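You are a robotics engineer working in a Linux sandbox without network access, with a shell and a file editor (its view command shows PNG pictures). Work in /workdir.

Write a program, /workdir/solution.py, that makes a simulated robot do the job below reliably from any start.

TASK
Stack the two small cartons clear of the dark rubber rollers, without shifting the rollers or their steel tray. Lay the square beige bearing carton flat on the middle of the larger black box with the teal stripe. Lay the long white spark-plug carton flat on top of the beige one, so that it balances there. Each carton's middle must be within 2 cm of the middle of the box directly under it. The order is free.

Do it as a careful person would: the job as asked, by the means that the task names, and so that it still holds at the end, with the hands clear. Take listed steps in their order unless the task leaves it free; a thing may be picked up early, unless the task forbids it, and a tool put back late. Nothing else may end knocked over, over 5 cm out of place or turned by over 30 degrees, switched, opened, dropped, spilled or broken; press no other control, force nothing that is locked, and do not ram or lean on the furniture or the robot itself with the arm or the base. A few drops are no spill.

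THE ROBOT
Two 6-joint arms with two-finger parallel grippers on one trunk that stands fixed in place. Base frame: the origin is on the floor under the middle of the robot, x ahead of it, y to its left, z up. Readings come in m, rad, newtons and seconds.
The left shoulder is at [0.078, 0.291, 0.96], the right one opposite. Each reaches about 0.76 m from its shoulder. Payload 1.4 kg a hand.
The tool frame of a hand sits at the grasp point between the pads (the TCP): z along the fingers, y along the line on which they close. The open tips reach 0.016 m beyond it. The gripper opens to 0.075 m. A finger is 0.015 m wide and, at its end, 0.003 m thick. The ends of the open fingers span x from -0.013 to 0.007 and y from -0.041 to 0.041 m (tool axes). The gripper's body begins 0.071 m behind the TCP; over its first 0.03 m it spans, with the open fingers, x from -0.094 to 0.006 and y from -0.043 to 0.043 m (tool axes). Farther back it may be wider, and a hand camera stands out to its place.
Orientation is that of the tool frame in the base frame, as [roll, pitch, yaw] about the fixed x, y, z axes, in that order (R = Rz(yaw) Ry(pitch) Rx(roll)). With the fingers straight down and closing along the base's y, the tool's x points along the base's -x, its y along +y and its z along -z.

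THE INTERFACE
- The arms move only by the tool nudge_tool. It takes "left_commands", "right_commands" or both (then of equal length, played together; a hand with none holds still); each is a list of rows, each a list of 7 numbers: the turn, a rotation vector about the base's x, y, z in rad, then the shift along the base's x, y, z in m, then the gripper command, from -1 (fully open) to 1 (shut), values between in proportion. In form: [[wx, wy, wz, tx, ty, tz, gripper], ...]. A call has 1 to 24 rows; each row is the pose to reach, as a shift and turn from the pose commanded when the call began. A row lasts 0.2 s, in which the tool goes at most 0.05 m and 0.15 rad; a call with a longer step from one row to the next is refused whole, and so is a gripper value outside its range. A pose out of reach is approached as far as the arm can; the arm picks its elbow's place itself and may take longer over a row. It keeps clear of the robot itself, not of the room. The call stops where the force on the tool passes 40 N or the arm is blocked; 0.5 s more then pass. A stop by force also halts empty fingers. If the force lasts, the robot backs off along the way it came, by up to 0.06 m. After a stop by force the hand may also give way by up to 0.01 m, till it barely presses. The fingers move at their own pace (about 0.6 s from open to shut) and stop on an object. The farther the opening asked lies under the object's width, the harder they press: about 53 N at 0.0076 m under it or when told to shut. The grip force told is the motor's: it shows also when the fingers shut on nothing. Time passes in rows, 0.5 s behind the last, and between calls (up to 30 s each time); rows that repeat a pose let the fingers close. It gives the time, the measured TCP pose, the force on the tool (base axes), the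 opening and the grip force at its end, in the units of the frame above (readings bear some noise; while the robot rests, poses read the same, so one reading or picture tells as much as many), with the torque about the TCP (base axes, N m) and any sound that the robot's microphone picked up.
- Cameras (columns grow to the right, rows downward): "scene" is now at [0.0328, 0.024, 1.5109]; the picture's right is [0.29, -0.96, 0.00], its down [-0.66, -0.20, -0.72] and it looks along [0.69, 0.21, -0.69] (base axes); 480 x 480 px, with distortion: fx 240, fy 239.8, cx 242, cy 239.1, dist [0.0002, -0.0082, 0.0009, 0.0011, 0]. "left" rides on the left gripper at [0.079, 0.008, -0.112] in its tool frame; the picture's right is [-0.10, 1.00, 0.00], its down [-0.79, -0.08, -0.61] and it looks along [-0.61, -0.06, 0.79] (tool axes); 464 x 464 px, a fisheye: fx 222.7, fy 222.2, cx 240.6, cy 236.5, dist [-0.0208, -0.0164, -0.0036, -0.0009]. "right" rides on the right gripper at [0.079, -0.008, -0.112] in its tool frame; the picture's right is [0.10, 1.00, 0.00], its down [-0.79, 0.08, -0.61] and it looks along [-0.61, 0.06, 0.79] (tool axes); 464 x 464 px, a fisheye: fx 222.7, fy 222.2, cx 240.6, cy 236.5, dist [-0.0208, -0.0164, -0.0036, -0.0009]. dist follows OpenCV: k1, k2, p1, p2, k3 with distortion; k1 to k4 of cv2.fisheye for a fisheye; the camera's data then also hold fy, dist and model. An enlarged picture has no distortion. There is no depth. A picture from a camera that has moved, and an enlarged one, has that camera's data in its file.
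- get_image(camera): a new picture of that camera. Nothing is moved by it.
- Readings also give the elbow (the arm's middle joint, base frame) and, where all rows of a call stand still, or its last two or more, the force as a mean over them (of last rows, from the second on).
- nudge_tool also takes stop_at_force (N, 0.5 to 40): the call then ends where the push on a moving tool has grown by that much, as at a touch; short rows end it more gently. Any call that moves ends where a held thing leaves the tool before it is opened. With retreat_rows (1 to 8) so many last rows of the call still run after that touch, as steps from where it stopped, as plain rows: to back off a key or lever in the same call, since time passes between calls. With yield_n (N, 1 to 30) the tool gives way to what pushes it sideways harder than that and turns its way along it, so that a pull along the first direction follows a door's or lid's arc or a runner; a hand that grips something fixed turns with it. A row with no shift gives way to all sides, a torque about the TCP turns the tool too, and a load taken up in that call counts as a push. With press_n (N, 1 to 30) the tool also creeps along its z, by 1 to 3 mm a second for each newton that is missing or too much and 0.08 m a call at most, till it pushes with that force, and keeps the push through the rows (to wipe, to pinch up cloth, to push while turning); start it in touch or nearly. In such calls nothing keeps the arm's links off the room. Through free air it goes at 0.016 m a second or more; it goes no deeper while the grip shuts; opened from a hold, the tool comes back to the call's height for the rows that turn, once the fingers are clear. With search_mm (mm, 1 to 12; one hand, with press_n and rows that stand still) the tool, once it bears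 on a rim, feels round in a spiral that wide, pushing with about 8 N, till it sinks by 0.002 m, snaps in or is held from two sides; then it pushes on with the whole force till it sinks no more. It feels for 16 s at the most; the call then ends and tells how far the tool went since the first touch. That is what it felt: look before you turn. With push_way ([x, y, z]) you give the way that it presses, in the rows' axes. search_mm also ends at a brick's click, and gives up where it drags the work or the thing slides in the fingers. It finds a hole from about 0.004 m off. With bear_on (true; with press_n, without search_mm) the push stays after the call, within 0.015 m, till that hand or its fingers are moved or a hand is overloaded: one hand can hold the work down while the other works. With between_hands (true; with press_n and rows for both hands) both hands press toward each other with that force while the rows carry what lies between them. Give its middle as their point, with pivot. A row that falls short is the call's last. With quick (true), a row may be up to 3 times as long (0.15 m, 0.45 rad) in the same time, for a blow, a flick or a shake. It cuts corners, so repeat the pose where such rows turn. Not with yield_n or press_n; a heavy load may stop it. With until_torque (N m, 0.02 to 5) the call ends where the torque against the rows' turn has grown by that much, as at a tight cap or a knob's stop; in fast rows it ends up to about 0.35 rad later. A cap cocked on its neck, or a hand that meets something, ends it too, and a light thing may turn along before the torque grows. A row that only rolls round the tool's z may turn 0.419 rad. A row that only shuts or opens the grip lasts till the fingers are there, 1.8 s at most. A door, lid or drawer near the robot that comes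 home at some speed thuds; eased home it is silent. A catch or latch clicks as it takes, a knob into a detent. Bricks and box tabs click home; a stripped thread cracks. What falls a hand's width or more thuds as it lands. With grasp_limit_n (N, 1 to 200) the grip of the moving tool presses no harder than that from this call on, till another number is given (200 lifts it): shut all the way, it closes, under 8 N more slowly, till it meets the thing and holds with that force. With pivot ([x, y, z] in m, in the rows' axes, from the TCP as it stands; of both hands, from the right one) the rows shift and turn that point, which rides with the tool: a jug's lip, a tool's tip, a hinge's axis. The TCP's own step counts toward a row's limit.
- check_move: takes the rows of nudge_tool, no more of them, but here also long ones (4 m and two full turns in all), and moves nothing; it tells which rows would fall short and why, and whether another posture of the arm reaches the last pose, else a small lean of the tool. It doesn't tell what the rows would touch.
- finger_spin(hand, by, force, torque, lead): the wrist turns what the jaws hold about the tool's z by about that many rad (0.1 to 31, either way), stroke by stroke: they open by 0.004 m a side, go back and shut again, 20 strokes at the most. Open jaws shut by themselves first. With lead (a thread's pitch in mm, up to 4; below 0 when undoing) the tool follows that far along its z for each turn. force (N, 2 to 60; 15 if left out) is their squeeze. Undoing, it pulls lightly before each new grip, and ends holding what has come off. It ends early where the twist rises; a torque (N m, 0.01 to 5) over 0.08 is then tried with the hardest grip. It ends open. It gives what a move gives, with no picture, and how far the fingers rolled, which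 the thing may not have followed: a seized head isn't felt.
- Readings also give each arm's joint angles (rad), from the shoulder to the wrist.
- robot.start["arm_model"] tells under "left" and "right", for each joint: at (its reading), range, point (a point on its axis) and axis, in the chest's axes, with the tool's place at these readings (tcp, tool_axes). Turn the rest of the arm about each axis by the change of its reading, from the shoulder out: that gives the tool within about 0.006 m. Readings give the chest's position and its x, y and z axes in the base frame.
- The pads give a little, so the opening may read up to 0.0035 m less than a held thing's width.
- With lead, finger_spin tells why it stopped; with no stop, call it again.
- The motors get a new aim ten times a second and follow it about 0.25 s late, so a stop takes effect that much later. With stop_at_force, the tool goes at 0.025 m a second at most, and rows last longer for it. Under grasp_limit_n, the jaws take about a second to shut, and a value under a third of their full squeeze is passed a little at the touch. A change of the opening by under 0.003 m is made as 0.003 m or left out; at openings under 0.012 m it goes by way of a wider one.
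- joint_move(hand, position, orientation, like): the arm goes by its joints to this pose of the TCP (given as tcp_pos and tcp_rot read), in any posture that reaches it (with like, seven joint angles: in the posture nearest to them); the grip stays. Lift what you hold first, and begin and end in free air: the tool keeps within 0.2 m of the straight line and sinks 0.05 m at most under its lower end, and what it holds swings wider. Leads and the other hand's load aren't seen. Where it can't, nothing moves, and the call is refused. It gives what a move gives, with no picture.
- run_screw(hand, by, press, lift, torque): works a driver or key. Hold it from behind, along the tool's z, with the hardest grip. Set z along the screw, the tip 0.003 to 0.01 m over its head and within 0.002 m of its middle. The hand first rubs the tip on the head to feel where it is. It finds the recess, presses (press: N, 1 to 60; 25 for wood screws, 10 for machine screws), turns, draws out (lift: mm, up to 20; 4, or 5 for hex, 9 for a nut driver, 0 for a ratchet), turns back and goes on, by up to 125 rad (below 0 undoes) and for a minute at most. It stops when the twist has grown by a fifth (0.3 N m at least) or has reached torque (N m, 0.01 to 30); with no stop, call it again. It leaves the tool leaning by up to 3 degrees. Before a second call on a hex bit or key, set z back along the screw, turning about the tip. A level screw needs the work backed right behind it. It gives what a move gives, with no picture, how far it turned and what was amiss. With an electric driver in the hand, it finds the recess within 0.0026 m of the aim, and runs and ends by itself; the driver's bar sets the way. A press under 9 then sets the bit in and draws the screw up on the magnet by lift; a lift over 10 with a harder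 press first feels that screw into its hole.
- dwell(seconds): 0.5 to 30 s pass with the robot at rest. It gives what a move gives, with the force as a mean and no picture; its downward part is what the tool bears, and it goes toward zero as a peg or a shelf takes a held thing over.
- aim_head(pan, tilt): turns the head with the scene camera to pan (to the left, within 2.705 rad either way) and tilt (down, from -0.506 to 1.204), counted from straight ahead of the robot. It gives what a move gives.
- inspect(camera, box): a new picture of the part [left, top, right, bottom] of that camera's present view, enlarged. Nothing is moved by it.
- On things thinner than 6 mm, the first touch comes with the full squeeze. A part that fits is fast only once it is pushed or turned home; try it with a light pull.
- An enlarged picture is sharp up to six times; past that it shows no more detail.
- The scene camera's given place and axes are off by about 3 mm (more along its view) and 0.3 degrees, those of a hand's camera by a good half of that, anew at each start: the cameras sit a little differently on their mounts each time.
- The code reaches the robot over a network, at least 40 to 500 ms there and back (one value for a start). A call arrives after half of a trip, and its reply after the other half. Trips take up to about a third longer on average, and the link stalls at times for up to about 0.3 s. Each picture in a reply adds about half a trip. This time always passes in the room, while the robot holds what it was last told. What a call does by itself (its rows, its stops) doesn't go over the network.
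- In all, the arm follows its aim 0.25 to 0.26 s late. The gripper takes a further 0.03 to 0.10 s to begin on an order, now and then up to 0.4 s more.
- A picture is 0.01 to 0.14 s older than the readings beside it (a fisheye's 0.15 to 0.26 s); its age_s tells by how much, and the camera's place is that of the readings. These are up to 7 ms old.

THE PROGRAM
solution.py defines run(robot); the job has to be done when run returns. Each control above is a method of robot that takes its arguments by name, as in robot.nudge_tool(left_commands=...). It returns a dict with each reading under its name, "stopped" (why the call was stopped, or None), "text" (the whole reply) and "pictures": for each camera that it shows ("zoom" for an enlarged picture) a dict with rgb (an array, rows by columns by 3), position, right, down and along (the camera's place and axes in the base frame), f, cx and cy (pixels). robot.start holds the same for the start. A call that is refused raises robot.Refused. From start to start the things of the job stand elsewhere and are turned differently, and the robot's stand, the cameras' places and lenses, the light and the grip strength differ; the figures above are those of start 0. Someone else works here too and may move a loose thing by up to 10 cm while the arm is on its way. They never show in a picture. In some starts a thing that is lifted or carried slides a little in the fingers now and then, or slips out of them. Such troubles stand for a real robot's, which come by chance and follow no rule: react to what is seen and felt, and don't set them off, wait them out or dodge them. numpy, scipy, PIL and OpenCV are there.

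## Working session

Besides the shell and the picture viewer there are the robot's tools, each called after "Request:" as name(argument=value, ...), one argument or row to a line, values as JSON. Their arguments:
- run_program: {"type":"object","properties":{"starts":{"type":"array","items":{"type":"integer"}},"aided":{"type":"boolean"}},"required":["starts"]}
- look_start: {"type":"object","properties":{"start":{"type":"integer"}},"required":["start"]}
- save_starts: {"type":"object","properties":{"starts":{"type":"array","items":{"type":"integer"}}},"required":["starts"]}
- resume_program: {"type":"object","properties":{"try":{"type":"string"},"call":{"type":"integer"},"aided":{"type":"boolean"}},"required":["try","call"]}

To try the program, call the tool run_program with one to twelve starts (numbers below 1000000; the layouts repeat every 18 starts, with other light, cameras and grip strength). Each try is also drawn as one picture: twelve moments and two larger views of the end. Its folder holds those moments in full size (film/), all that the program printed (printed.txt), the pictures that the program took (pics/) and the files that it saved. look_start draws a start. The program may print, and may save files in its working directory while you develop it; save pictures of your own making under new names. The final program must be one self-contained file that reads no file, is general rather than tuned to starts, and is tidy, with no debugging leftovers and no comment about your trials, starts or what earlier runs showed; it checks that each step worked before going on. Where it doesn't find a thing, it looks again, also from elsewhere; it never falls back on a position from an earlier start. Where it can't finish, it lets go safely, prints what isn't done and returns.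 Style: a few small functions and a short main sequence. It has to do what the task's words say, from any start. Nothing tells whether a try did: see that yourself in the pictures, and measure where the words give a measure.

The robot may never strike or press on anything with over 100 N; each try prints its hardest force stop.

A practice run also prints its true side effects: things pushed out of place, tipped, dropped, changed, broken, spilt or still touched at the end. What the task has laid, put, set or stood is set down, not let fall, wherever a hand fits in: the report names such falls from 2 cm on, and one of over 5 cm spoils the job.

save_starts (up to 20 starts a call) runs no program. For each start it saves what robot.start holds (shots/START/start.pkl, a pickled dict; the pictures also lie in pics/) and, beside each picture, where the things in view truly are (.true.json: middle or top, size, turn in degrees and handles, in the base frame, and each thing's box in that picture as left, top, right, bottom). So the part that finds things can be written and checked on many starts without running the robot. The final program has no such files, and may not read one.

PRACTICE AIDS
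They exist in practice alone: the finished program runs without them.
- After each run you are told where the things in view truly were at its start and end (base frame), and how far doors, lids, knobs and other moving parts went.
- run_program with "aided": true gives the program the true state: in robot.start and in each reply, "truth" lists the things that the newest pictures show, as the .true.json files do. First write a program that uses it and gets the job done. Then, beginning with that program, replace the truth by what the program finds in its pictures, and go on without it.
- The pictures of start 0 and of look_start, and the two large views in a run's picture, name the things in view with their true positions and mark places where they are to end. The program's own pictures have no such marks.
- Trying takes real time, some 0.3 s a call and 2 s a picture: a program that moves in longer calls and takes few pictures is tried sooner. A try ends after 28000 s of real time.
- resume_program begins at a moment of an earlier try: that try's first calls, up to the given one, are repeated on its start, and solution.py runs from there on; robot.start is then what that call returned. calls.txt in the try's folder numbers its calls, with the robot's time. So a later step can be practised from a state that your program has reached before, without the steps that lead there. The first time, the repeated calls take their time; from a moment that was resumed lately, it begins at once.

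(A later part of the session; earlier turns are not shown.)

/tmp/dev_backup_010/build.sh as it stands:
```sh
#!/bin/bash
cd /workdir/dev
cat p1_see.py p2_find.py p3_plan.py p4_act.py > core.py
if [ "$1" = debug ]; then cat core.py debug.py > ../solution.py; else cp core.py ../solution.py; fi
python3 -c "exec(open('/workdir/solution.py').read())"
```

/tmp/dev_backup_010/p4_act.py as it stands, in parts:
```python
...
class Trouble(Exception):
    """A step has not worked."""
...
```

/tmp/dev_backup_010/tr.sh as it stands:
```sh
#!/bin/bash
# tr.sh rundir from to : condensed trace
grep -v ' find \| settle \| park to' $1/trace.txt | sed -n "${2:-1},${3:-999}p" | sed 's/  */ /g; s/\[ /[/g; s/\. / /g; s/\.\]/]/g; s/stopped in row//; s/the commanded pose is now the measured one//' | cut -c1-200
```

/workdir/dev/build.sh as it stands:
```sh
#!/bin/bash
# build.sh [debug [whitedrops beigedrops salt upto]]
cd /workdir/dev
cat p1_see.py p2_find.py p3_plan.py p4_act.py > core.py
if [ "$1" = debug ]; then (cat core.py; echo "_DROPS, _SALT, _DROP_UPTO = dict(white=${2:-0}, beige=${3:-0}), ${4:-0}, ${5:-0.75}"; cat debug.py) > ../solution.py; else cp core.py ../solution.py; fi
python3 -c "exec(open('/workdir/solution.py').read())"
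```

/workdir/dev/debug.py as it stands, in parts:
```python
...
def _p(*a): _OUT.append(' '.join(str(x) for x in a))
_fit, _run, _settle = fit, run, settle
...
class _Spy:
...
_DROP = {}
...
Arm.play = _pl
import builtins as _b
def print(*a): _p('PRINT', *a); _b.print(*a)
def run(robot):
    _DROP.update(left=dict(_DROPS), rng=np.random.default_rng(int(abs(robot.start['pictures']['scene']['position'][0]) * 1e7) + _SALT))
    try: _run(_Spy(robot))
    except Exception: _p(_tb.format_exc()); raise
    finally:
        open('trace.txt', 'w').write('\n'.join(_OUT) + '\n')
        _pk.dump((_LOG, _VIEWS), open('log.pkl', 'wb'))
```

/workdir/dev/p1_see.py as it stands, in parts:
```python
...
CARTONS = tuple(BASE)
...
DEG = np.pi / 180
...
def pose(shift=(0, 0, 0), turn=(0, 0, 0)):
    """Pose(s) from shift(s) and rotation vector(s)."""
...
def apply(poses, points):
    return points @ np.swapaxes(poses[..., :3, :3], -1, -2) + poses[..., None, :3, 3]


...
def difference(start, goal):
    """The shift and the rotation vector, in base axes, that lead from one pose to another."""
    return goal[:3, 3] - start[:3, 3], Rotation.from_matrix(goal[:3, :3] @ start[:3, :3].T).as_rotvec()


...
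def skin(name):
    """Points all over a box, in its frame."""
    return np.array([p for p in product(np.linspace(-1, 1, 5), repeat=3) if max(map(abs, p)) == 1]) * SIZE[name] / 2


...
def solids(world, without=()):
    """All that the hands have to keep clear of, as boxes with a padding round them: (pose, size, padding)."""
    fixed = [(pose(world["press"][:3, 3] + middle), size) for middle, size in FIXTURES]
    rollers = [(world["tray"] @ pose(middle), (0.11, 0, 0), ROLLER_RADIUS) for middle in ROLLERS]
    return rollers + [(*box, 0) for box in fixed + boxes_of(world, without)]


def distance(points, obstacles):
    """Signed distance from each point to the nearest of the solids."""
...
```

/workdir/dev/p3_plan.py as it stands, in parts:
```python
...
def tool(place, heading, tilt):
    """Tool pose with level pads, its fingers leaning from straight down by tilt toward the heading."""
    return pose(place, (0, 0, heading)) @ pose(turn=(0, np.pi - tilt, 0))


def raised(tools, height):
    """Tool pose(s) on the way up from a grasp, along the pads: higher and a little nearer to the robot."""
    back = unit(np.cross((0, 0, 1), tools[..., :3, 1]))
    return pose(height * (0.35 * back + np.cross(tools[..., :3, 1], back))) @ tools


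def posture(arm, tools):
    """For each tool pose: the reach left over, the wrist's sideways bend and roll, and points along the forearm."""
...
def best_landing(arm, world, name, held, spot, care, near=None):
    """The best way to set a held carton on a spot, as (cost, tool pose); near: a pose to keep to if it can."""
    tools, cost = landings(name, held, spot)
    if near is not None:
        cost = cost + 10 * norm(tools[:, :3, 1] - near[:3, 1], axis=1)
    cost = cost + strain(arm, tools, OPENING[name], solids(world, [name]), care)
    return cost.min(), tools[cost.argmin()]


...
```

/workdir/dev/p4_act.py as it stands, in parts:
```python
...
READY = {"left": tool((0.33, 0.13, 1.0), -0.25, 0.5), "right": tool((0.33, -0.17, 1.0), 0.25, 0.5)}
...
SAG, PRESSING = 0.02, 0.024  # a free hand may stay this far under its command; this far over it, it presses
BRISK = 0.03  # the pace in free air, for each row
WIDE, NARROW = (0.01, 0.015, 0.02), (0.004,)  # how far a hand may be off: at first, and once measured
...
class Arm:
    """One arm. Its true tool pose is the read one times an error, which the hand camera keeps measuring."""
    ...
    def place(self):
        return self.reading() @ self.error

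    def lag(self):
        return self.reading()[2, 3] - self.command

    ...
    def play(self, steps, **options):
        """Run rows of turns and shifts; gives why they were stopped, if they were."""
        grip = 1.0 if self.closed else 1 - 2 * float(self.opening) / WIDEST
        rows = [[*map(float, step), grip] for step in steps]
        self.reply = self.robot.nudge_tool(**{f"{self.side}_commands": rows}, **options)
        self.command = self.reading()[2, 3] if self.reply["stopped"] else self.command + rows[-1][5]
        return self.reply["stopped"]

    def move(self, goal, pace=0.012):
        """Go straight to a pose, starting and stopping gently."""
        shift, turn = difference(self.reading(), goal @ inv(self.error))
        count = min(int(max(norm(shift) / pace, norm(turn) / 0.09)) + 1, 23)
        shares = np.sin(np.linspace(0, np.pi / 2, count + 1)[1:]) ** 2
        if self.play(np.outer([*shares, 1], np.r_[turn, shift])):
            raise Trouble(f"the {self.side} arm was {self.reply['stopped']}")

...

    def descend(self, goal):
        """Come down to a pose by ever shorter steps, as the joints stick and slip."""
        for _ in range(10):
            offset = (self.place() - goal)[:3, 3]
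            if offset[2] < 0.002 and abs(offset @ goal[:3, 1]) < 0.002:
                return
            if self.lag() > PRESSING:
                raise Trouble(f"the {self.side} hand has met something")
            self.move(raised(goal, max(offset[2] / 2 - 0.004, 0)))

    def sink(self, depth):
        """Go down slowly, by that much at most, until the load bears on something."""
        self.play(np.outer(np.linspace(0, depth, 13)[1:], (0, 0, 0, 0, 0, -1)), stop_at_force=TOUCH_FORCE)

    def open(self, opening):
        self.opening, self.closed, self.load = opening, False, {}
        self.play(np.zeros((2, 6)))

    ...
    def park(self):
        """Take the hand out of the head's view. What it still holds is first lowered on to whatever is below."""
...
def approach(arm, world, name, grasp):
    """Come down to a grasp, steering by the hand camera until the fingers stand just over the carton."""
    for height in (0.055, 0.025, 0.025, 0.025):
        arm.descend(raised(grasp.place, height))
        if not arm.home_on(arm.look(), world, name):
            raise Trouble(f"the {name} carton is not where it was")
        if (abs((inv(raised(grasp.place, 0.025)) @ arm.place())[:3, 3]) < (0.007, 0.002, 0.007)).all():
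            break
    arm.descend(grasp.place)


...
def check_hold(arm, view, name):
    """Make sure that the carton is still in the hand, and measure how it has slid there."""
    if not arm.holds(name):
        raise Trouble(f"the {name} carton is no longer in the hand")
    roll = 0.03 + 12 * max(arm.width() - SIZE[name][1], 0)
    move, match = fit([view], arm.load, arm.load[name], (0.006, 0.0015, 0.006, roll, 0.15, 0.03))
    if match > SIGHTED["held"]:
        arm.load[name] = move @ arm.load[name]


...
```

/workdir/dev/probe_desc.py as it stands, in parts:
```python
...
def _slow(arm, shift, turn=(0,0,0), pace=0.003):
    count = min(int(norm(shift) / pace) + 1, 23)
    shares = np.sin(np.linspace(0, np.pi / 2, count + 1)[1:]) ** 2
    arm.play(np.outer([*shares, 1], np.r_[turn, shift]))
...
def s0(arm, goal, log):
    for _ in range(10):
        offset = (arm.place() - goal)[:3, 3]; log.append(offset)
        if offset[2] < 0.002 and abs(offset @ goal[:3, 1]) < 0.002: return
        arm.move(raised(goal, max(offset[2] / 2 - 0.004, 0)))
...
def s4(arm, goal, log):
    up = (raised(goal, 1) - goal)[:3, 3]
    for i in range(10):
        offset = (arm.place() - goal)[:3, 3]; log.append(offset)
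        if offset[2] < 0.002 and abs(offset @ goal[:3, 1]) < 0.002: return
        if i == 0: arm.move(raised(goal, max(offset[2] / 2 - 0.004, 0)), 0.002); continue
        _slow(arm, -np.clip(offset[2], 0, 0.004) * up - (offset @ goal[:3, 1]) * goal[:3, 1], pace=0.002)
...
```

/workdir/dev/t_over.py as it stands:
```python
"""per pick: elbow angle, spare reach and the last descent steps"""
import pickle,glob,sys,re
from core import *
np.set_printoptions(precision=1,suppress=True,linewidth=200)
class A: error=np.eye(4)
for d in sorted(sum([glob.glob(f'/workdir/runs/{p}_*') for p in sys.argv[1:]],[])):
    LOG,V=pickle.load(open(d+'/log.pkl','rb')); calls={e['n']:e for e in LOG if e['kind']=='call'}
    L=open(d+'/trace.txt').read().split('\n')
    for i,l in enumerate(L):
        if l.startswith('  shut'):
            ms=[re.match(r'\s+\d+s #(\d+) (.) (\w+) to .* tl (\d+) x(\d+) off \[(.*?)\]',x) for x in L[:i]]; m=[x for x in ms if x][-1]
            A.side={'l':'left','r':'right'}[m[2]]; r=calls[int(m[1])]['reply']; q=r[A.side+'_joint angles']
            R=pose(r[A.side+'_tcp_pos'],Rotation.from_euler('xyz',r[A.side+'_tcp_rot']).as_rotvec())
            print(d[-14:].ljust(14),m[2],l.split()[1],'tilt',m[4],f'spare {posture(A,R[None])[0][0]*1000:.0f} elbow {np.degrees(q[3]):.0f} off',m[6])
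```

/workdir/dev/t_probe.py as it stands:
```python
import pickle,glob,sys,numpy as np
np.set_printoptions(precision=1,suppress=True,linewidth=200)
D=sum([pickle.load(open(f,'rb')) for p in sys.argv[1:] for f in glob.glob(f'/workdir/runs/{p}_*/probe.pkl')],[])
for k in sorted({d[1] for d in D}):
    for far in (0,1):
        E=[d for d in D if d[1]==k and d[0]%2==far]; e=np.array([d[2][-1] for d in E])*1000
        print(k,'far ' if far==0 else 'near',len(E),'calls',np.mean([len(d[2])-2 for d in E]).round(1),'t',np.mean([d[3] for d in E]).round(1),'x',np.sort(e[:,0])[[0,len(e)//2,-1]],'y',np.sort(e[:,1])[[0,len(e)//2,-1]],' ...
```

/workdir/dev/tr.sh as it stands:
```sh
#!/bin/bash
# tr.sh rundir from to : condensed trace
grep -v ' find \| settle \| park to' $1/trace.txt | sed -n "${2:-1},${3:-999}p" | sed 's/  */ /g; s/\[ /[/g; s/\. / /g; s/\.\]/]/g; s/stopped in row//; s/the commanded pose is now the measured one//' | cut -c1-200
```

```bash
cd /workdir/dev && sed -i "s/r=calls\[int(m\[1\])\]\['reply'\]/r=[calls[k]['reply'] for k in range(1,int(m[1])+1) if A.side+'_joint angles' in calls[k]['reply']][-1]/" t_over.py && python3 t_over.py 014
```

```text
ns/014_start15 r 0.055 tilt 37 spare 17 elbow 43 off -1.4 -1.1 -3.6
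ns/014_start15 r 0.0273 tilt 46 spare 141 elbow 100 off  0.  -0.4 -2. 
ns/014_start16 r 0.0276 tilt 35 spare 61 elbow 70 off -3.6 -1.7 -6.3
ns/014_start16 r 0.0549 tilt 49 spare 16 elbow 43 off -2.  -0.5 -9.1
ns/014_start16 r 0.0274 tilt 62 spare 137 elbow 100 off  0.3  0.8 -0.3
/014_start3003 r 0.0554 tilt 37 spare 14 elbow 41 off 0.7 0.8 1.4
/014_start3003 r 0.0274 tilt 51 spare 166 elbow 109 off -0.3 -0.3 -0.6
14_start600006 l 0.0558 tilt 49 spare 34 elbow 56 off -1.1  0.6 -3. 
14_start600006 l 0.0273 tilt 32 spare 41 elbow 60 off -0.7  0.8 -1.2
uns/014_start8 l 0.0554 tilt 52 spare 21 elbow 47 off -0.6 -0.7 -0.7
uns/014_start8 l 0.0273 tilt 38 spare 35 elbow 57 off  1.5 -0.4  0. 
uns/014_start9 r 0.0567 tilt 53 spare 19 elbow 45 off -0.2 -0.8 -1.7
uns/014_start9 l 0.0273 tilt 51 spare 37 elbow 58 off -0.6  0.2 -0.8
```

```bash
cd /workdir/dev && python3 - <<'EOF'
s=open('probe_desc.py').read()
s=s[:s.index('def s4')]+'''def s4(arm, goal, log, most=0.005, first=None):
    up = (raised(goal, 1) - goal)[:3, 3]
    for i in range(12):
        offset = (arm.place() - goal)[:3, 3]; log.append(offset)
        if offset[2] < 0.002 and abs(offset @ goal[:3, 1]) < 0.002: return
        drop = np.clip(offset[2], 0, most) if first is None else max(np.clip(offset[2], 0, most), (offset[2] - first) * 0.8)
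        _slow(arm, -drop * up - (offset @ goal[:3, 1]) * goal[:3, 1], pace=0.012)
def s5(arm, goal, log): s4(arm, goal, log, 0.003, 0.006)
def run(robot):
    arm, rng, out = Arm(robot, "right"), np.random.default_rng(1), []
    arm.park(); arm.move(READY["right"], BRISK)
    try:
      for trial in range(0, 16, 2):
        goal0 = tool((0.70, -0.09, 0.935), rng.normal() * 0.05, rng.uniform(38, 53) * DEG); want = rng.uniform(0.014, 0.03)
        while posture(arm, goal0[None])[0][0] < want: goal0[0, 3] -= 0.001
        noise = rng.normal(size=(2, 3)) * 0.0015
        for k, s in enumerate((s0, s3, s2, s4, s5)):
            arm.move(pose((-.03, 0, 0)) @ raised(goal0, .09), BRISK); arm.move(raised(goal0, .09), BRISK)
            s0(arm, raised(goal0, .055), []); goal = pose(noise[0]) @ goal0
            s0(arm, raised(goal, .025), []); goal = pose(noise[1]) @ goal
            log, t = [], arm.reply["clock"]
            s(arm, goal, log); t = arm.reply["clock"] - t
            arm.play(np.zeros((4, 6))); log.append((arm.place() - goal)[:3, 3])
            out.append((trial, k, np.array(log), t, norm(difference(arm.place(), goal)[1])))
    finally: pickle.dump(out, open("probe.pkl", "wb"))
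    arm.park()
'''
open('probe_desc.py','w').write(s)
EOF
sed -i 's/for far in (0,1)/for far in (0,)/' t_probe.py; cat p1_see.py p2_find.py p3_plan.py p4_act.py probe_desc.py > ../solution.py
```

```text
(no output)
```

Request:
run_program(
  starts=[16,6,3],
  aided=true,
)

```text
start 16: the program ran to its end; ended at 586 s after 488 calls; force stops 0; side effects: none; picture: runs/017_start16/film.png
truly, at the start (base frame, m): bearing box middle [0.693, -0.072, 0.842], turned 0.0 degrees; brake shoe box middle [0.624, 0.137, 0.82], turned -56.0 degrees; spark plug box middle [0.587, -0.09, 0.85], turned 0.0 degrees; blast air valve middle [0.388, 0.38, 0.935], turned to -0.0 degrees (shut 0.0, open 90.0); handlebar grip middle [0.62, -0.127, 0.819], turned 0.0 degrees; handlebar grip middle [0.62, -0.09, 0.819], turned 0.0 degrees; steel parts tray middle [0.62, -0.09, 0.812], turned 0.0 degrees; handlebar grip middle [0.62, -0.053, 0.819], turned 0.0 degrees
truly, at the end (base frame, m): bearing box middle [0.693, -0.072, 0.842], turned 0.0 degrees; brake shoe box middle [0.624, 0.137, 0.82], turned -56.0 degrees; spark plug box middle [0.587, -0.09, 0.85], turned 0.0 degrees; blast air valve middle [0.388, 0.38, 0.935], turned to -0.0 degrees (shut 0.0, open 90.0); handlebar grip middle [0.62, -0.053, 0.819], turned 0.0 degrees; handlebar grip middle [0.62, -0.09, 0.819], turned 0.0 degrees; steel parts tray middle [0.62, -0.09, 0.812], turned 0.0 degrees; handlebar grip middle [0.62, -0.127, 0.819], turned 0.0 degrees
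truly, parts that move: blast air valve turns from 0 (shut) to 90 (open) degrees: -0 at the start, -0 to -0 on the way, -0 at the end; filter press door turns from 0 (shut) to 110 (open) degrees: 0 at the start, 0 to 0 on the way, 0 at the end; filter press key slides from 0 (shut) to 4 (open) mm: -0 at the start, -0 to -0 on the way, -0 at the end; filter press ram slides from 0 (shut) to 155 (open) mm: 0 at the start, 0 to 0 on the way, 0 at the end

start 6: the program ran to its end; ended at 608 s after 487 calls; force stops 0; side effects: none; picture: runs/017_start6/film.png
truly, at the start (base frame, m): bearing box middle [0.693, -0.072, 0.842], turned 0.0 degrees; brake shoe box middle [0.626, 0.066, 0.82], turned -91.0 degrees; spark plug box middle [0.587, -0.09, 0.85], turned 0.0 degrees; blast air valve middle [0.388, 0.38, 0.935], turned to -0.0 degrees (shut 0.0, open 90.0); handlebar grip middle [0.62, -0.127, 0.819], turned 0.0 degrees; handlebar grip middle [0.62, -0.09, 0.819], turned 0.0 degrees; steel parts tray middle [0.62, -0.09, 0.812], turned 0.0 degrees; handlebar grip middle [0.62, -0.053, 0.819], turned 0.0 degrees
truly, at the end (base frame, m): bearing box middle [0.693, -0.072, 0.842], turned 0.0 degrees; brake shoe box middle [0.626, 0.066, 0.82], turned -91.0 degrees; spark plug box middle [0.587, -0.09, 0.85], turned 0.0 degrees; blast air valve middle [0.388, 0.38, 0.935], turned to -0.0 degrees (shut 0.0, open 90.0); handlebar grip middle [0.62, -0.053, 0.819], turned 0.0 degrees; handlebar grip middle [0.62, -0.09, 0.819], turned 0.0 degrees; steel parts tray middle [0.62, -0.09, 0.812], turned 0.0 degrees; handlebar grip middle [0.62, -0.127, 0.819], turned 0.0 degrees
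truly, parts that move: blast air valve turns from 0 (shut) to 90 (open) degrees: -0 at the start, -0 to -0 on the way, -0 at the end; filter press door turns from 0 (shut) to 110 (open) degrees: 0 at the start, 0 to 0 on the way, 0 at the end; filter press key slides from 0 (shut) to 4 (open) mm: -0 at the start, -0 to -0 on the way, -0 at the end; filter press ram slides from 0 (shut) to 155 (open) mm: 0 at the start, 0 to 0 on the way, 0 at the end

start 3: the program ran to its end; ended at 637 s after 478 calls; force stops 0; side effects: none; picture: runs/017_start3/film.png
truly, at the start (base frame, m): bearing box middle [0.693, -0.072, 0.842], turned 0.0 degrees; brake shoe box middle [0.583, 0.162, 0.82], turned 91.0 degrees; spark plug box middle [0.587, -0.09, 0.85], turned 0.0 degrees; blast air valve middle [0.388, 0.38, 0.935], turned to -0.0 degrees (shut 0.0, open 90.0); handlebar grip middle [0.62, -0.127, 0.819], turned 0.0 degrees; handlebar grip middle [0.62, -0.09, 0.819], turned 0.0 degrees; steel parts tray middle [0.62, -0.09, 0.812], turned 0.0 degrees; handlebar grip middle [0.62, -0.053, 0.819], turned 0.0 degrees
truly, at the end (base frame, m): bearing box middle [0.693, -0.072, 0.842], turned 0.0 degrees; brake shoe box middle [0.583, 0.162, 0.82], turned 91.0 degrees; spark plug box middle [0.587, -0.09, 0.85], turned 0.0 degrees; blast air valve middle [0.388, 0.38, 0.935], turned to -0.0 degrees (shut 0.0, open 90.0); handlebar grip middle [0.62, -0.053, 0.819], turned 0.0 degrees; handlebar grip middle [0.62, -0.09, 0.819], turned 0.0 degrees; steel parts tray middle [0.62, -0.09, 0.812], turned 0.0 degrees; handlebar grip middle [0.62, -0.127, 0.819], turned 0.0 degrees
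truly, parts that move: blast air valve turns from 0 (shut) to 90 (open) degrees: -0 at the start, -0 to -0 on the way, -0 at the end; filter press door turns from 0 (shut) to 110 (open) degrees: 0 at the start, 0 to 0 on the way, 0 at the end; filter press key slides from 0 (shut) to 4 (open) mm: -0 at the start, -0 to -0 on the way, -0 at the end; filter press ram slides from 0 (shut) to 155 (open) mm: 0 at the start, 0 to 0 on the way, 0 at the end
```

```bash
cd /workdir/dev && python3 t_probe.py 017
```

```text
0 far  24 calls 2.3 t 2.6 x [-3.5  0.1  2.1] y [-1.  -0.1  1.4] z [-5.4 -5.4 -4.6 -4.4 -3.8 -3.7 -3.4 -2.5 -2.2 -1.6 -1.4 -1.3 -1.1 -0.7  0.2  0.8  1.1  1.2  1.3  1.3  1.4  1.5  1.6  1.9] ang 1.0
1 far  24 calls 2.2 t 2.5 x [-3.7  1.4  6.4] y [-1.  -0.1  1.1] z [-5.4 -2.9 -2.7 -2.6 -2.  -1.8 -1.7 -1.1 -0.9 -0.6 -0.6 -0.5 -0.2 -0.1  0.2  0.2  0.5  0.5  0.6  0.7  1.1  1.3  1.6  1.7] ang 1.2
2 far  24 calls 2.5 t 5.2 x [-2.9  0.3  7.5] y [-1.  -0.1  1.5] z [-4.5 -1.7 -1.5 -0.9 -0.6 -0.6 -0.3 -0.3 -0.3 -0.2 -0.   0.2  0.3  0.6  0.7  0.9  0.9  1.   1.   1.   1.1  1.2  1.7  1.8] ang 0.6
3 far  24 calls 5.5 t 5.7 x [-2.1  1.3  4.8] y [-0.9 -0.3  0.8] z [-4.  -2.4 -2.4 -1.8 -1.5 -1.4 -1.  -0.9 -0.9 -0.8 -0.6 -0.6 -0.5 -0.4 -0.2 -0.1 -0.   0.1  0.4  1.3  1.4  1.5  1.6  1.8] ang 1.2
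4 far  24 calls 4.0 t 4.3 x [-4.4  0.5  6.1] y [-1.1 -0.3  0.4] z [-4.3 -2.2 -2.2 -1.8 -1.7 -1.1 -0.8 -0.3 -0.2 -0.1  0.2  0.3  0.5  0.6  0.6  0.7  0.9  1.   1.   1.1  1.2  1.3  1.7  1.8] ang 1.0
```

```bash
cd /workdir/dev; ./tr.sh ../runs/014_start15 | tail -34 | grep -v 'locate all'; echo; ./tr.sh ../runs/014_start600006 | tail -24| grep -v 'locate all'
```

```text
 100s #76 r carry to [523.9 -44.6 891.4] hd 7 tl 46 x1 off [-0.2 -1.5 10.6] 1.3 lag -4 w 27.3 F [-4 -2.2 -1.5]
 truth beari [556 135 850] 41/0 brake [557 135 820] 51/0 spark [533 -47 894] 7/3
 v17 check_hold white 0.65 d [2.2 0.8 -2.5] [-0.4 3.2 -0.1]
 103s #79 r carry to [530 -1.8 901.9] hd 15 tl 46 x1 off [1.6 -0 2.8] 0.6 lag -1 w 27.3 F [-4.8 -3.1 -1.2]
 truth beari [556 135 850] 41/0 brake [557 135 820] 51/0 spark [542 -2 894] 15/2
 v18 check_hold white 0.64 d [-0.9 0 -0.6] [0.6 0.5 0.4]
 106s #82 r carry to [534.6 41 909.6] hd 24 tl 47 x1 off [0.2 0.3 0.8] 0.3 lag -0 w 27.3 F [-3.7 -3.8 -1.3]
 107s #83 r carry to [529.6 39.3 925.5] hd 24 tl 47 x1 off [-1.9 -0.2 -18.2] 1.8 lag -18 w 27.3 F [0.8 -0.5 -3.3]
 truth beari [556 135 850] 41/0 brake [557 135 820] 51/0 spark [538 40 896] 24/2
 v19 check_hold white 0.61 d [-0.4 0.2 0.2] [-0.4 0.1 -0.1]
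 110s #86 r carry to [534.7 81.4 912.2] hd 32 tl 47 x1 off [1.6 -0.5 15.5] 1.5 lag -3 w 27.3 F [-4.3 -5.4 -1.7]
 truth beari [556 135 850] 41/0 brake [557 135 820] 51/0 spark [545 84 920] 31/3
 v20 check_hold white 0.74 d [1.6 0.4 -0.8] [0 1.1 -0 ]
 114s #89 r carry to [540.2 123.7 932.6] hd 40 tl 48 x1 off [2.7 -0.2 1.3] 0.8 lag -2 w 27.3 F [-6.6 -6.1 -1.9]
 truth beari [556 135 850] 41/0 brake [557 135 820] 51/0 spark [551 129 925] 40/3
 v21 check_hold white 0.67 d [-1.6 0.7 1.5] [-0.2 -2.5 0.7]
 v21 sight beige 0.68 d [-1.1 -0.1 0.9] [-0.3 0.1 2 ]
 117s #92 r lay to [542 123.9 913 ] hd 40 tl 52 x1 off [-3.5 -0.5 -23.5] 3.5 lag -25 w 27.3 F [6.5 5.6 -1.6]
 truth beari [556 135 850] 41/0 brake [557 135 820] 51/0 spark [547 130 881] 40/3
 v22 check_hold white 0.66 d [-1.2 -0.9 5.6] [0.3 -6.6 -0.8]
 v22 sight beige 0.56 d [-0.8 0.3 0.2] [-0.3 -0.1 2 ]
 STOPPED  3 (right hand): the force on the tool changed by as much as was asked; the commanded pose now lies on the row's line, as far along as the tool got
 sink [-1 -1.2 -2 ] F [6.9 7 -2.3] [-1.6 -2.4 -1.9]
 123s #97 r lay to [524.2 110.3 935.4] hd 40 tl 48 x1 off [2.8 2.6 -7.6] 0.1 lag -8 w 56.6 F [3.7 3.9 -0.7]
 truth beari [556 135 850] 41/0 brake [557 135 820] 51/0 spark [546 130 874] 40/0
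 stack True beige 0.45 white 0.59 loose 0.66
WORLD black [554.6 134.6 820 ] tray [568.9 -91.2 812.5] white [543.8 129.9 874 ] [40 0 0] beige [552.5 134.2 850 ] [39 0 0]
PRINT Both cartons are stacked on the black box.

 122s #84 l carry to [522.9 153 931.4] hd -8 tl 33 x1 off [3.1 -3 3.1] 0.3 lag -11 w 27.3 F [4.8 -2.5 -0.2]
 truth beari [560 196 850] -9/0 brake [557 194 820] -2/0 spark [539 144 925] -8/1
 v20 check_hold white 0.66 d [-0.1 0.1 -0.4] [-0.1 0 -0.1]
 126s #87 l carry to [528.2 200.2 941 ] hd -10 tl 33 x1 off [-1.3 -0.2 2.7] 0.4 lag -8 w 27.3 F [5.2 -1.3 -0.7]
 truth beari [560 196 850] -9/0 brake [557 194 820] -2/0 spark [542 195 933] -9/1
 v21 check_hold white 0.59 d [0.1 -0 -0.2] [-0.2 0.5 0 ]
 v21 sight beige 0.59 d [-0.4 -0.2 -0.8] [-0 -0.1 -0.8]
 130s #90 l lay to [534.1 200.5 923.3] hd -12 tl 51 x1 off [-1.4 0.1 -2.1] 0.5 lag -10 w 27.3 F [0 -0.6 -1.4]
 131s #91 l lay to [538 199.5 911.8] hd -12 tl 51 x1 off [1.4 -0.4 12.8] 1.8 lag 3 w 27.3 F [-0.4 -0.2 2 ]
 132s #92 l lay to [537.4 199.7 913.5] hd -12 tl 51 x1 off [-0.2 0.2 -1.1] 0.2 lag 2 w 27.3 F [-1.6 -0.6 0.1]
 truth beari [560 196 850] -9/0 brake [557 194 820] -2/0 spark [553 196 906] -12/19
 v22 check_hold white 0.47 d [-1.6 -0.4 3.3] [-0.1 -4.4 -0.4]
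 v22 sight beige 0.57 d [0 0.1 -0.3] [-0.1 -0 -0.5]
 136s #95 l lay to [539.6 199.7 901.9] hd -12 tl 47 x1 off [-4.1 0.2 -3.3] 0.7 lag -2 w 27.3 F [-4.3 0.3 -1.1]
 STOPPED  5 (left hand): the force on the tool changed by as much as was asked; the commanded pose now lies on the row's line, as far along as the tool got
 sink [-1.5 0.1 -6.8] F [-4.3 0.3 -1.1] [0.8 0 -0.3]
 141s #98 l lay to [517.1 204.2 942.1] hd -12 tl 46 x1 off [-0.2 -0.3 -7.5] 0.4 lag -8 w 56.2 F [-0.6 -0.3 -2.8]
 truth beari [560 196 850] -9/0 brake [557 194 820] -2/0 spark [552 197 874] -11/0
 stack True beige 0.44 white 0.67 loose 0.71
WORLD black [545.6 194.7 820 ] tray [556.9 11.4 812.5] white [541.1 197.4 874 ] [-10 0 0] beige [547 196.9 850 ] [81 0 0]
PRINT Both cartons are stacked on the black box.
```

```bash
cd /workdir/dev && python3 - <<'EOF'
s=open('p4_act.py').read()
a=s.index('    def descend(self, goal):'); b=s.index('    def sink(self, depth):')
s=s[:a]+'''    def descend(self, goal, steered=True):
        """Come down to a pose by ever shorter steps, as the joints stick and slip.

        Unless steered, the hand keeps to its line but for sideways: a joint that has to turn back may let it drop.
        """
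        for _ in range(10):
            offset = (self.place() - goal)[:3, 3]
            aside, height = offset @ goal[:3, 1], max(offset[2] / 2 - 0.004, 0)
            if offset[2] < 0.002 and abs(aside) < 0.002 and (norm(offset[:2]) < 0.005 or not steered):
                return
            if self.lag() > PRESSING:
                raise Trouble(f"the {self.side} hand has met something")
            if steered:
                self.move(raised(goal, height))
            else:
                self.move(pose(-aside * goal[:3, 1]) @ raised(self.place(), min(height - offset[2], 0)), SLOW)

'''+s[b:]
s=s.replace('BRISK = 0.03  # the pace in free air, for each row','SLOW, STEADY, BRISK = 0.002, 0.012, 0.03  # paces, for each row')
s=s.replace('def move(self, goal, pace=0.012):','def move(self, goal, pace=STEADY):')
s=s.replace('    arm.descend(grasp.place)\n','    arm.descend(grasp.place, steered=False)\n')
s=s.replace('(0.006, 0.0015, 0.006, roll, 0.15, 0.03)','(0.006, 0.0015, 0.006, roll, 0, 0.03)')
open('p4_act.py','w').write(s)
s=open('p3_plan.py').read()
s=s.replace('cost = cost + 10 * norm(tools[:, :3, 1] - near[:3, 1], axis=1)','cost = cost + 7 * norm((tools - near)[:, :3, :3], axis=(1, 2))')
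open('p3_plan.py','w').write(s)
EOF
./tr.sh ../runs/013_start9 | grep -v 'locate all' | sed -n 1,75p | cut -c1-170
```

```text
 truth beari [643 -72 842] 0/20 brake [636 122 820] -171/0 spark [537 -90 850] 0/0
 stack False beige 0.00 white 0.52 loose 0.81
WORLD black [639.3 123.8 820 ] tray [573.5 -89.6 812.5] beige [646.7 -71.6 840.4] [-92 -2 -20] white [539.1 -89 850 ] [179 0 0]
STEP ('right', 'beige', array([639.3, 123.8, 840 ])) black cost 2.4 open 75 rel [90 0 0] left err [0 0 0] [0 0 0] right err [0 0 0] [0 0 0]
 12s #6 r pick to [330 -170 1000] hd 14 tl 29 x1 off [-5 0.5 -1.8] 0.8 lag -2 w 75.0 F [-2.4 -1.3 -2 ]
 15s #7 r pick to [602.5 -66.1 960 ] hd -2 tl 40 x1 off [0.5 -0.5 -5.9] 1.3 lag -8 w 75.0 F [2 0.5 0.2]
 truth beari [643 -72 842] 0/20 brake [636 122 820] -171/0 spark [537 -90 850] 0/0
 v2 sight beige 0.68 d [-0.5 -0.4 1.4] [0.2 -0.1 1.2]
 18s #9 r approach to [610.4 -69 922.4] hd -1 tl 46 x1 off [0.4 0.6 12.5] 2.4 lag 4 w 69.1 F [-13 -6.5 -2.1]
 20s #10 r approach to [612.5 -69.2 916.4] hd -1 tl 46 x1 off [2.1 0.2 3.1] 0.5 lag 7 w 69.1 F [-3.7 -0.7 -0.2]
 truth beari [643 -72 842] 0/20 brake [636 122 820] -171/0 spark [537 -90 850] 0/0
 v3 sight beige 0.15 d [4 -10.5 -3.8] [0 0 -0.9]
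PRINT Looking again: the beige carton is not where it was.
 truth beari [643 -72 842] 0/20 brake [636 122 820] -171/0 spark [537 -90 850] 0/0
 stack False beige 0.00 white 0.52 loose 0.81
 34s #18 l hand_views to [330 130 1000] hd -14 tl 29 x1 off [-6 2.3 -1.1] 1.2 lag -1 w 75.0 F [-2.1 1.9 -2.3]
 36s #19 l hand_views to [571.1 -31.6 960 ] hd -14 tl 28 x1 off [-51.6 31.4 10.9] 1.0 lag 10 w 75.0 F [-3.3 0.5 0 ]
 truth beari [643 -72 842] 0/20 brake [636 122 820] -171/0 spark [537 -90 850] 0/0
 44s #23 r hand_views to [330 -170 1000] hd 14 tl 29 x1 off [0.6 -2.9 6.8] 0.8 lag 7 w 69.1 F [1 -1.3 1.3]
 46s #24 r hand_views to [571.1 -111.6 960 ] hd 14 tl 28 x1 off [-3.6 2.9 -2.1] 0.8 lag 5 w 69.1 F [7.8 3.6 3.2]
 truth beari [643 -72 842] 0/20 brake [636 122 820] -171/0 spark [537 -90 850] 0/0
 TUMBLED v[5, 6, 7] beige 0.63 [646.6 -71.5 841.8] [178.1 -20.3 1.3]
 60s #29 l hand_views to [330 130 1000] hd -14 tl 29 x1 off [-6.2 -0.1 -0.8] 0.9 lag -1 w 75.0 F [-2.7 3.5 -2.2]
 62s #30 l hand_views to [469 -49 960] hd -14 tl 28 x1 off [5.6 0.4 4.1] 1.0 lag 3 w 75.0 F [-6.8 7.5 -2.8]
 truth beari [643 -72 842] 0/20 brake [636 122 820] -171/0 spark [537 -90 850] 0/0
 70s #34 r hand_views to [330 -170 1000] hd 14 tl 29 x1 off [-0.9 -3.4 4.9] 0.8 lag 5 w 69.1 F [-0.4 -0.6 0.8]
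 72s #35 r hand_views to [469 -129 960] hd 14 tl 28 x1 off [-1.8 -0 0 ] 0.7 lag 5 w 69.1 F [-4.8 -1.6 -1 ]
 truth beari [643 -72 842] 0/20 brake [636 122 820] -171/0 spark [537 -90 850] 0/0
 TUMBLED v[5, 8, 9] white 0.72 [540.2 -89.6 849.8] [179.7 -0.9 2.8]
WORLD black [639.3 123.8 820 ] tray [573.5 -89.6 812.5] beige [648.3 -71.7 840 ] [178 -20 1] white [539.9 -89.4 850 ] [180 0 0]
STEP ('right', 'beige', array([639.3, 123.8, 840 ])) black cost 3.3 open 75 rel [169 0 0] left err [-2.1 2.1 -1.4] [-1.5 -0.4 0.6] right err [0.4 6.2 -8.5] [1.4 -4.6 -0.3
 84s #40 r pick to [330 -170 1000] hd 14 tl 29 x1 off [-5.9 -1.8 -0.7] 1.2 lag -1 w 75.0 F [-0.7 -0.5 -1.2]
 87s #41 r pick to [605.5 -52.9 960 ] hd -12 tl 52 x1 off [3.4 -0.2 -1.2] 0.7 lag -2 w 75.0 F [6.9 3.4 2.6]
 truth beari [643 -72 842] 0/20 brake [636 122 820] -171/0 spark [537 -90 850] 0/0
 v10 sight beige 0.66 d [0.3 -1 0.3] [-0.2 -0.3 -0.6]
 91s #43 r approach to [618.6 -59.5 911.3] hd -12 tl 53 x1 off [-1.3 4.4 9.4] 1.4 lag 7 w 75.0 F [-3 -1.6 0.5]
 92s #44 r approach to [620.5 -60.5 905.3] hd -12 tl 53 x1 off [-0.5 -0.4 -1 ] 0.3 lag 6 w 75.0 F [-8.8 -5.4 0.3]
 truth beari [643 -72 842] 0/20 brake [636 122 820] -171/0 spark [537 -90 850] 0/0
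 v11 sight beige 0.68 d [11.3 2.8 22.9] [0.4 -1.4 -2.9]
 98s #49 r approach to [620.5 -60.5 905.3] hd -12 tl 53 x4 off [-1.6 -1.1 -16.3] 2.2 lag -14 w 75.0 F [3.9 1.7 -1.4]
 truth beari [643 -72 842] 0/20 brake [636 122 820] -171/0 spark [537 -90 850] 0/0
 v12 sight beige 0.70 d [-7.4 -1.4 -13.5] [0.1 -0.3 -0.7]
 100s #51 r approach to [628.2 -64.4 881.4] hd -12 tl 53 x1 off [4.8 3 21.7] 3.6 lag 8 w 75.0 F [-10.6 -6.4 -1.2]
 105s #54 r approach to [630.2 -65.4 875.4] hd -12 tl 53 x3 off [1.5 -0.9 -1.5] 0.4 lag 10 w 75.0 F [-0.3 0.3 0 ]
 truth beari [684 -70 824] 22/26 brake [636 122 820] -171/0 spark [537 -90 850] 0/0
 v13 sight beige 0.31 d [7.9 -3.8 11.5] [-0.1 -0.7 -0.3]
PRINT Looking again: the beige carton is not where it was.
 truth beari [684 -70 824] 22/26 brake [636 122 820] -171/0 spark [537 -90 850] 0/0
 stack False beige 0.00 white 0.52 loose 0.83
 118s #62 l hand_views to [330 130 1000] hd -14 tl 29 x1 off [-6.4 0.6 -2.3] 1.3 lag -2 w 75.0 F [-2.4 2 -2 ]
 121s #63 l hand_views to [571.1 -28.3 960 ] hd -14 tl 28 x1 off [-49.1 29.4 14.3] 1.3 lag 12 w 75.0 F [-6.5 4.4 -1.3]
 truth beari [684 -70 824] 22/26 brake [636 122 820] -171/0 spark [537 -90 850] 0/0
 129s #67 r hand_views to [330 -170 1000] hd 14 tl 29 x1 off [-3.5 0.5 1.8] 0.8 lag 2 w 75.0 F [-1.8 -1.7 -1.3]
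 131s #68 r hand_views to [571.1 -108.3 960 ] hd 14 tl 28 x1 off [-5.8 -0.3 -0.7] 0.6 lag 1 w 75.0 F [0.6 0.7 0.1]
 truth beari [684 -70 824] 22/26 brake [636 122 820] -171/0 spark [537 -90 850] 0/0
 TUMBLED v[15, 16, 17] beige 0.59 [688.4 -69.1 824.2] [21.1 25 9 ]
 144s #72 l hand_views to [330 130 1000] hd -14 tl 29 x1 off [-6.2 1.5 -2.7] 1.3 lag -3 w 75.0 F [0 -0.7 1 ]
 146s #73 l hand_views to [471.1 -49.6 960 ] hd -14 tl 28 x1 off [1.6 -0.5 7.1] 0.9 lag 4 w 75.0 F [-6.4 6.6 -3.3]
 truth beari [684 -70 824] 22/26 brake [636 122 820] -171/0 spark [537 -90 850] 0/0
 154s #77 r hand_views to [330 -170 1000] hd 14 tl 29 x1 off [0.2 -0.8 4.7] 0.8 lag 4 w 75.0 F [2.7 2.3 3.3]
 155s #78 r hand_views to [471.1 -129.6 960 ] hd 14 tl 28 x1 off [-5.8 -3.9 -2.1] 0.6 lag 2 w 75.0 F [-5.1 -1.3 -1 ]
 truth beari [684 -70 824] 22/26 brake [636 122 820] -171/0 spark [537 -90 850] 0/0
 TUMBLED v[15, 18, 19] white 0.63 [538 -88.6 852.9] [-0.7 1.9 -2.4]
WORLD black [639.3 123.8 820 ] tray [573.4 -89.7 812.5] beige [688.1 -69.1 824.5] [21 25 9] white [539.7 -89 850 ] [-1 0 0]
STEP ('right', 'white', array([505.9, 52.7, 800 ])) table cost 0.1 open 56 rel [0 0 -0] left err [-2.1 2.6 -1 ] [-1.4 -0.5 0.8] right err [-0.6 10.3 -17.6] [3.1 -3.6 0.1]
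 170s #83 r pick to [330 -170 1000] hd 14 tl 29 x1 off [-7.3 -1.3 0.1] 0.7 lag 0 w 56.1 F [-2.9 -2.3 -1.8]
 172s #84 r pick to [500.9 -88.6 961.7] hd -1 tl 33 x1 off [2.3 0.4 3.6] 0.6 lag 4 w 56.1 F [-4.7 -3.3 -1.3]
 truth beari [684 -70 824] 22/26 brake [636 122 820] -171/0 spark [537 -90 850] 0/0
 v20 sight white 0.81 d [-1.3 0.1 1.3] [0 0.9 0.5]
 174s #86 r approach to [513.5 -88.9 924.1] hd -0 tl 32 x1 off [0.6 -0 1.8] 0.3 lag 5 w 56.1 F [1.5 0.8 1.3]
 176s #87 r approach to [515.6 -88.9 918.1] hd -0 tl 32 x1 off [-0 1.2 1.5] 0.2 lag 7 w 56.1 F [-1.7 -0.3 1.8]
 truth beari [684 -70 824] 22/26 brake [636 122 820] -171/0 spark [537 -90 850] 0/0
 v21 sight white 0.80 d [0 0.8 0.5] [-0.3 0.4 -0 ]
 178s #89 r approach to [524 -88.9 894.1] hd -0 tl 32 x1 off [1.4 2.1 1.9] 0.3 lag 9 w 56.1 F [0 0.9 2.1]
 179s #90 r approach to [526.1 -88.9 888.1] hd -0 tl 32 x1 off [-0.4 -0.5 0.1] 0.4 lag 9 w 56.1 F [-0.5 -0.2 2.3]
```

```bash
cd /workdir/dev && ./tr.sh ../runs/013_start9 | grep -v 'locate all' | awk '/STEP \(.(right|left)., .beige/{c++} c==3' | head -42 | cut -c1-150
```

```text
STEP ('right', 'beige', array([500.1, 146.8, 800 ])) table cost 6.6 open 72 rel [80 0 15] left err [6.8 0.7 0.5] [-1.4 -2.6 0.7] right err [0.6 10.3 -
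 273s #139 r pick to [330 -170 1000] hd 14 tl 29 x1 off [-6.8 -1.5 -2.9] 1.0 lag -3 w 72.7 F [-3.2 -2.6 -2 ]
 276s #140 r pick to [638.6 -106.2 960 ] hd 2 tl 47 x1 off [5.6 4.5 13.6] 2.0 lag 11 w 72.7 F [3.2 0.4 2.3]
 truth beari [684 -70 824] 22/26 brake [636 122 820] -171/0 spark [505 52 814] 41/0
 v35 sight beige 0.69 d [0.9 0.1 0.1] [-0 -0.1 0.1]
 280s #142 r approach to [655.5 -95.2 902 ] hd 2 tl 47 x1 off [-2.2 -3.2 -5.6] 1.0 lag 5 w 72.7 F [-2.9 -1.1 1.4]
 281s #143 r approach to [657.6 -93.3 896.3] hd 2 tl 47 x1 off [-0.8 -1.4 -1.5] 0.4 lag 4 w 72.7 F [-13 -3.2 -0.8]
 truth beari [684 -70 824] 22/26 brake [636 122 820] -171/0 spark [505 52 814] 41/0
 v36 sight beige 0.75 d [2 2.7 2.4] [0.2 0.2 -2.7]
 283s #145 r approach to [665.7 -85.6 873.5] hd 2 tl 47 x1 off [0.5 0.2 1.4] 0.3 lag 5 w 72.7 F [-5.8 -1.7 0.1]
 285s #146 r approach to [667.7 -83.7 867.7] hd 2 tl 47 x1 off [0.2 -0.5 -1.9] 0.3 lag 3 w 72.7 F [-7.1 -2.7 0.7]
 truth beari [684 -70 824] 22/26 brake [636 122 820] -171/0 spark [505 52 814] 41/0
 v37 sight beige 0.72 d [1.2 -0.3 2.7] [-0 -0.8 -3 ]
 287s #148 r approach to [674.1 -77.6 849.7] hd 2 tl 47 x1 off [2.9 1.5 7 ] 1.0 lag 10 w 72.7 F [5.3 0.2 2.1]
 292s #152 r approach to [676.1 -75.6 844 ] hd 2 tl 47 x4 off [0.2 1.5 17 ] 1.2 lag 4 w 72.7 F [0 -0.1 1.7]
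 truth beari [684 -70 824] 22/26 brake [636 122 820] -171/0 spark [505 52 814] 41/0
 v38 sight beige 0.71 d [3.1 -0.4 -0 ] [-0 -1.4 -3.9]
 298s #157 r approach to [676.1 -75.6 844 ] hd 2 tl 47 x4 off [-2.5 -1.4 -7.7] 1.1 lag -11 w 72.7 F [-0.8 0.5 -0.2]
 truth beari [684 -70 824] 22/26 brake [636 122 820] -171/0 spark [505 52 814] 41/0
 v39 sight beige 0.62 d [0.1 -0 -7.9] [-0 -0.1 -1.3]
 shut 0.0573 13.1
 302s #160 r carry to [663.6 -88.5 901.6] hd 2 tl 48 x1 off [-1.6 -0.3 -13.3] 1.7 lag -18 w 57.1 F [-7.8 -2.4 -3.2]
 truth beari [665 -86 834] 10/29 brake [636 122 820] -171/0 spark [505 52 814] 41/0
 v40 check_hold beige 0.59 d [10 -0.6 2.7] [-13.9 -3.2 -1.1]
 305s #162 r carry to [632.1 -53 883.7] hd 8 tl 52 x1 off [2.5 -4.2 8.6] 1.0 lag -9 w 57.1 F [-3.4 -1.2 -2.5]
 truth beari [645 -57 842] 12/21 brake [636 122 820] -171/0 spark [505 52 814] 41/0
 v41 check_hold beige 0.77 d [-0.8 -0.4 -0.6] [-0.7 -5.5 0 ]
 308s #164 r carry to [601.9 -15.6 883.3] hd 13 tl 56 x1 off [-4.5 1.7 -8.7] 2.2 lag -18 w 57.1 F [6.2 3.5 -1.9]
 309s #165 r carry to [599 -18.6 883.8] hd 13 tl 56 x1 off [-0.7 1.3 -0.6] 0.3 lag -19 w 57.1 F [6.1 2.4 -1.8]
 truth beari [627 -6 864] 16/13 brake [636 122 820] -171/0 spark [505 52 814] 41/0
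 v42 check_hold beige 0.69 d [2.4 1.1 3.6] [0.6 4.2 0.4]
 312s #167 r carry to [566.9 17.7 878.9] hd 18 tl 60 x1 off [1.2 -1.3 -0.6] 0.2 lag -19 w 57.1 F [5 2.9 -1.5]
 314s #168 r carry to [565.6 16.3 883.2] hd 18 tl 60 x1 off [1.2 -0.4 16.6] 1.9 lag -2 w 57.1 F [-2.1 -1.9 1.3]
 truth beari [597 28 887] 19/7 brake [636 122 820] -171/0 spark [505 52 814] 41/0
 v43 check_hold beige 0.64 d [-0.1 -0.3 2.7] [-0.3 -5.2 -0.3]
 317s #170 r carry to [533.1 53.2 896 ] hd 22 tl 64 x1 off [-1.1 -0.6 -17.2] 1.9 lag -20 w 57.1 F [4.1 2.4 -1.9]
 truth beari [557 63 866] 23/9 brake [636 122 820] -171/0 spark [505 52 814] 41/0
 v44 check_hold beige 0.70 d [0.1 0.1 -0 ] [0.5 0.2 0.4]
 320s #172 r carry to [501.6 91.4 869.1] hd 26 tl 68 x1 off [2.3 1.5 14.9] 1.4 lag -5 w 57.1 F [0.9 0.3 1.1]
 truth beari [528 104 877] 27/10 brake [636 122 820] -171/0 spark [505 52 814] 41/0
 v45 check_hold beige 0.66 d [-0.3 -0.5 -2.7] [-0.2 6 -0.1]
 323s #174 r carry to [469.7 129.3 874.4] hd 30 tl 72 x1 off [0.1 0.2 1.7] 0.4 lag -3 w 57.1 F [0.5 0.2 1.8]
```

```bash
cd /workdir/dev && python3 - <<'EOF'
s=open('debug.py').read()
s=s.replace("import builtins as _b","""# simulated moves by someone else: the belief is shifted instead of the thing
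_pick, _approach = pick, approach
def _shift(world, names):
    r = _DROP['rng']
    for _ in range(100):
        a = r.uniform(0, 7); d = r.uniform(0.02, 0.1) * np.array([np.cos(a), np.sin(a), 0])
        new = {n: pose(d) @ world[n] for n in names}
        if all(distance(apply(new[n], skin(n)), solids(world, [*names, 'table'])).min() > (0.01 if 'black' in names else -0.012) for n in names): break
    world.update(new); _p('  INJECTED MOVE', names, d * 1000); return d
def pick(plan, world):
    mode = _DROP['moves'].get(plan.name) if plan.base != 'table' else None
    names = ['black'] + ['beige'] * (plan.name == 'white')
    if mode == 'before': plan.spot[:] += _shift(world, names); _DROP['moves'].pop(plan.name)
    if mode == 'self': _shift(world, [plan.name]); _DROP['moves'].pop(plan.name)
    _pick(plan, world)
    if mode == 'after': plan.spot[:] += _shift(world, names); _DROP['moves'].pop(plan.name)
def approach(arm, world, name, grasp):
    if _DROP['moves'].get(name) == 'late':
        _DROP['moves'].pop(name); grasp.place[:3, 3] += _shift(world, [name])
    _approach(arm, world, name, grasp)
import builtins as _b""")
s=s.replace("    try: _run(_Spy(robot))","    _DROP['moves'] = {n: _DROP['rng'].choice(['before', 'after', 'self', 'late']) for n in CARTONS} if _MOVES else {}; _p('MOVES', _DROP['moves'])\n    try: _run(_Spy(robot))")
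open('debug.py','w').write(s)
s=open('build.sh').read()
s=s.replace('_DROPS, _SALT, _DROP_UPTO = dict(white=${2:-0}, beige=${3:-0}), ${4:-0}, ${5:-0.75}','_DROPS, _SALT, _DROP_UPTO, _MOVES = dict(white=${2:-0}, beige=${3:-0}), ${4:-0}, ${5:-0.75}, ${6:-0}').replace('salt upto]','salt upto moves]')
open('build.sh','w').write(s)
EOF
./build.sh debug 0 0 0 0.75 1
```

```text
(no output)
```

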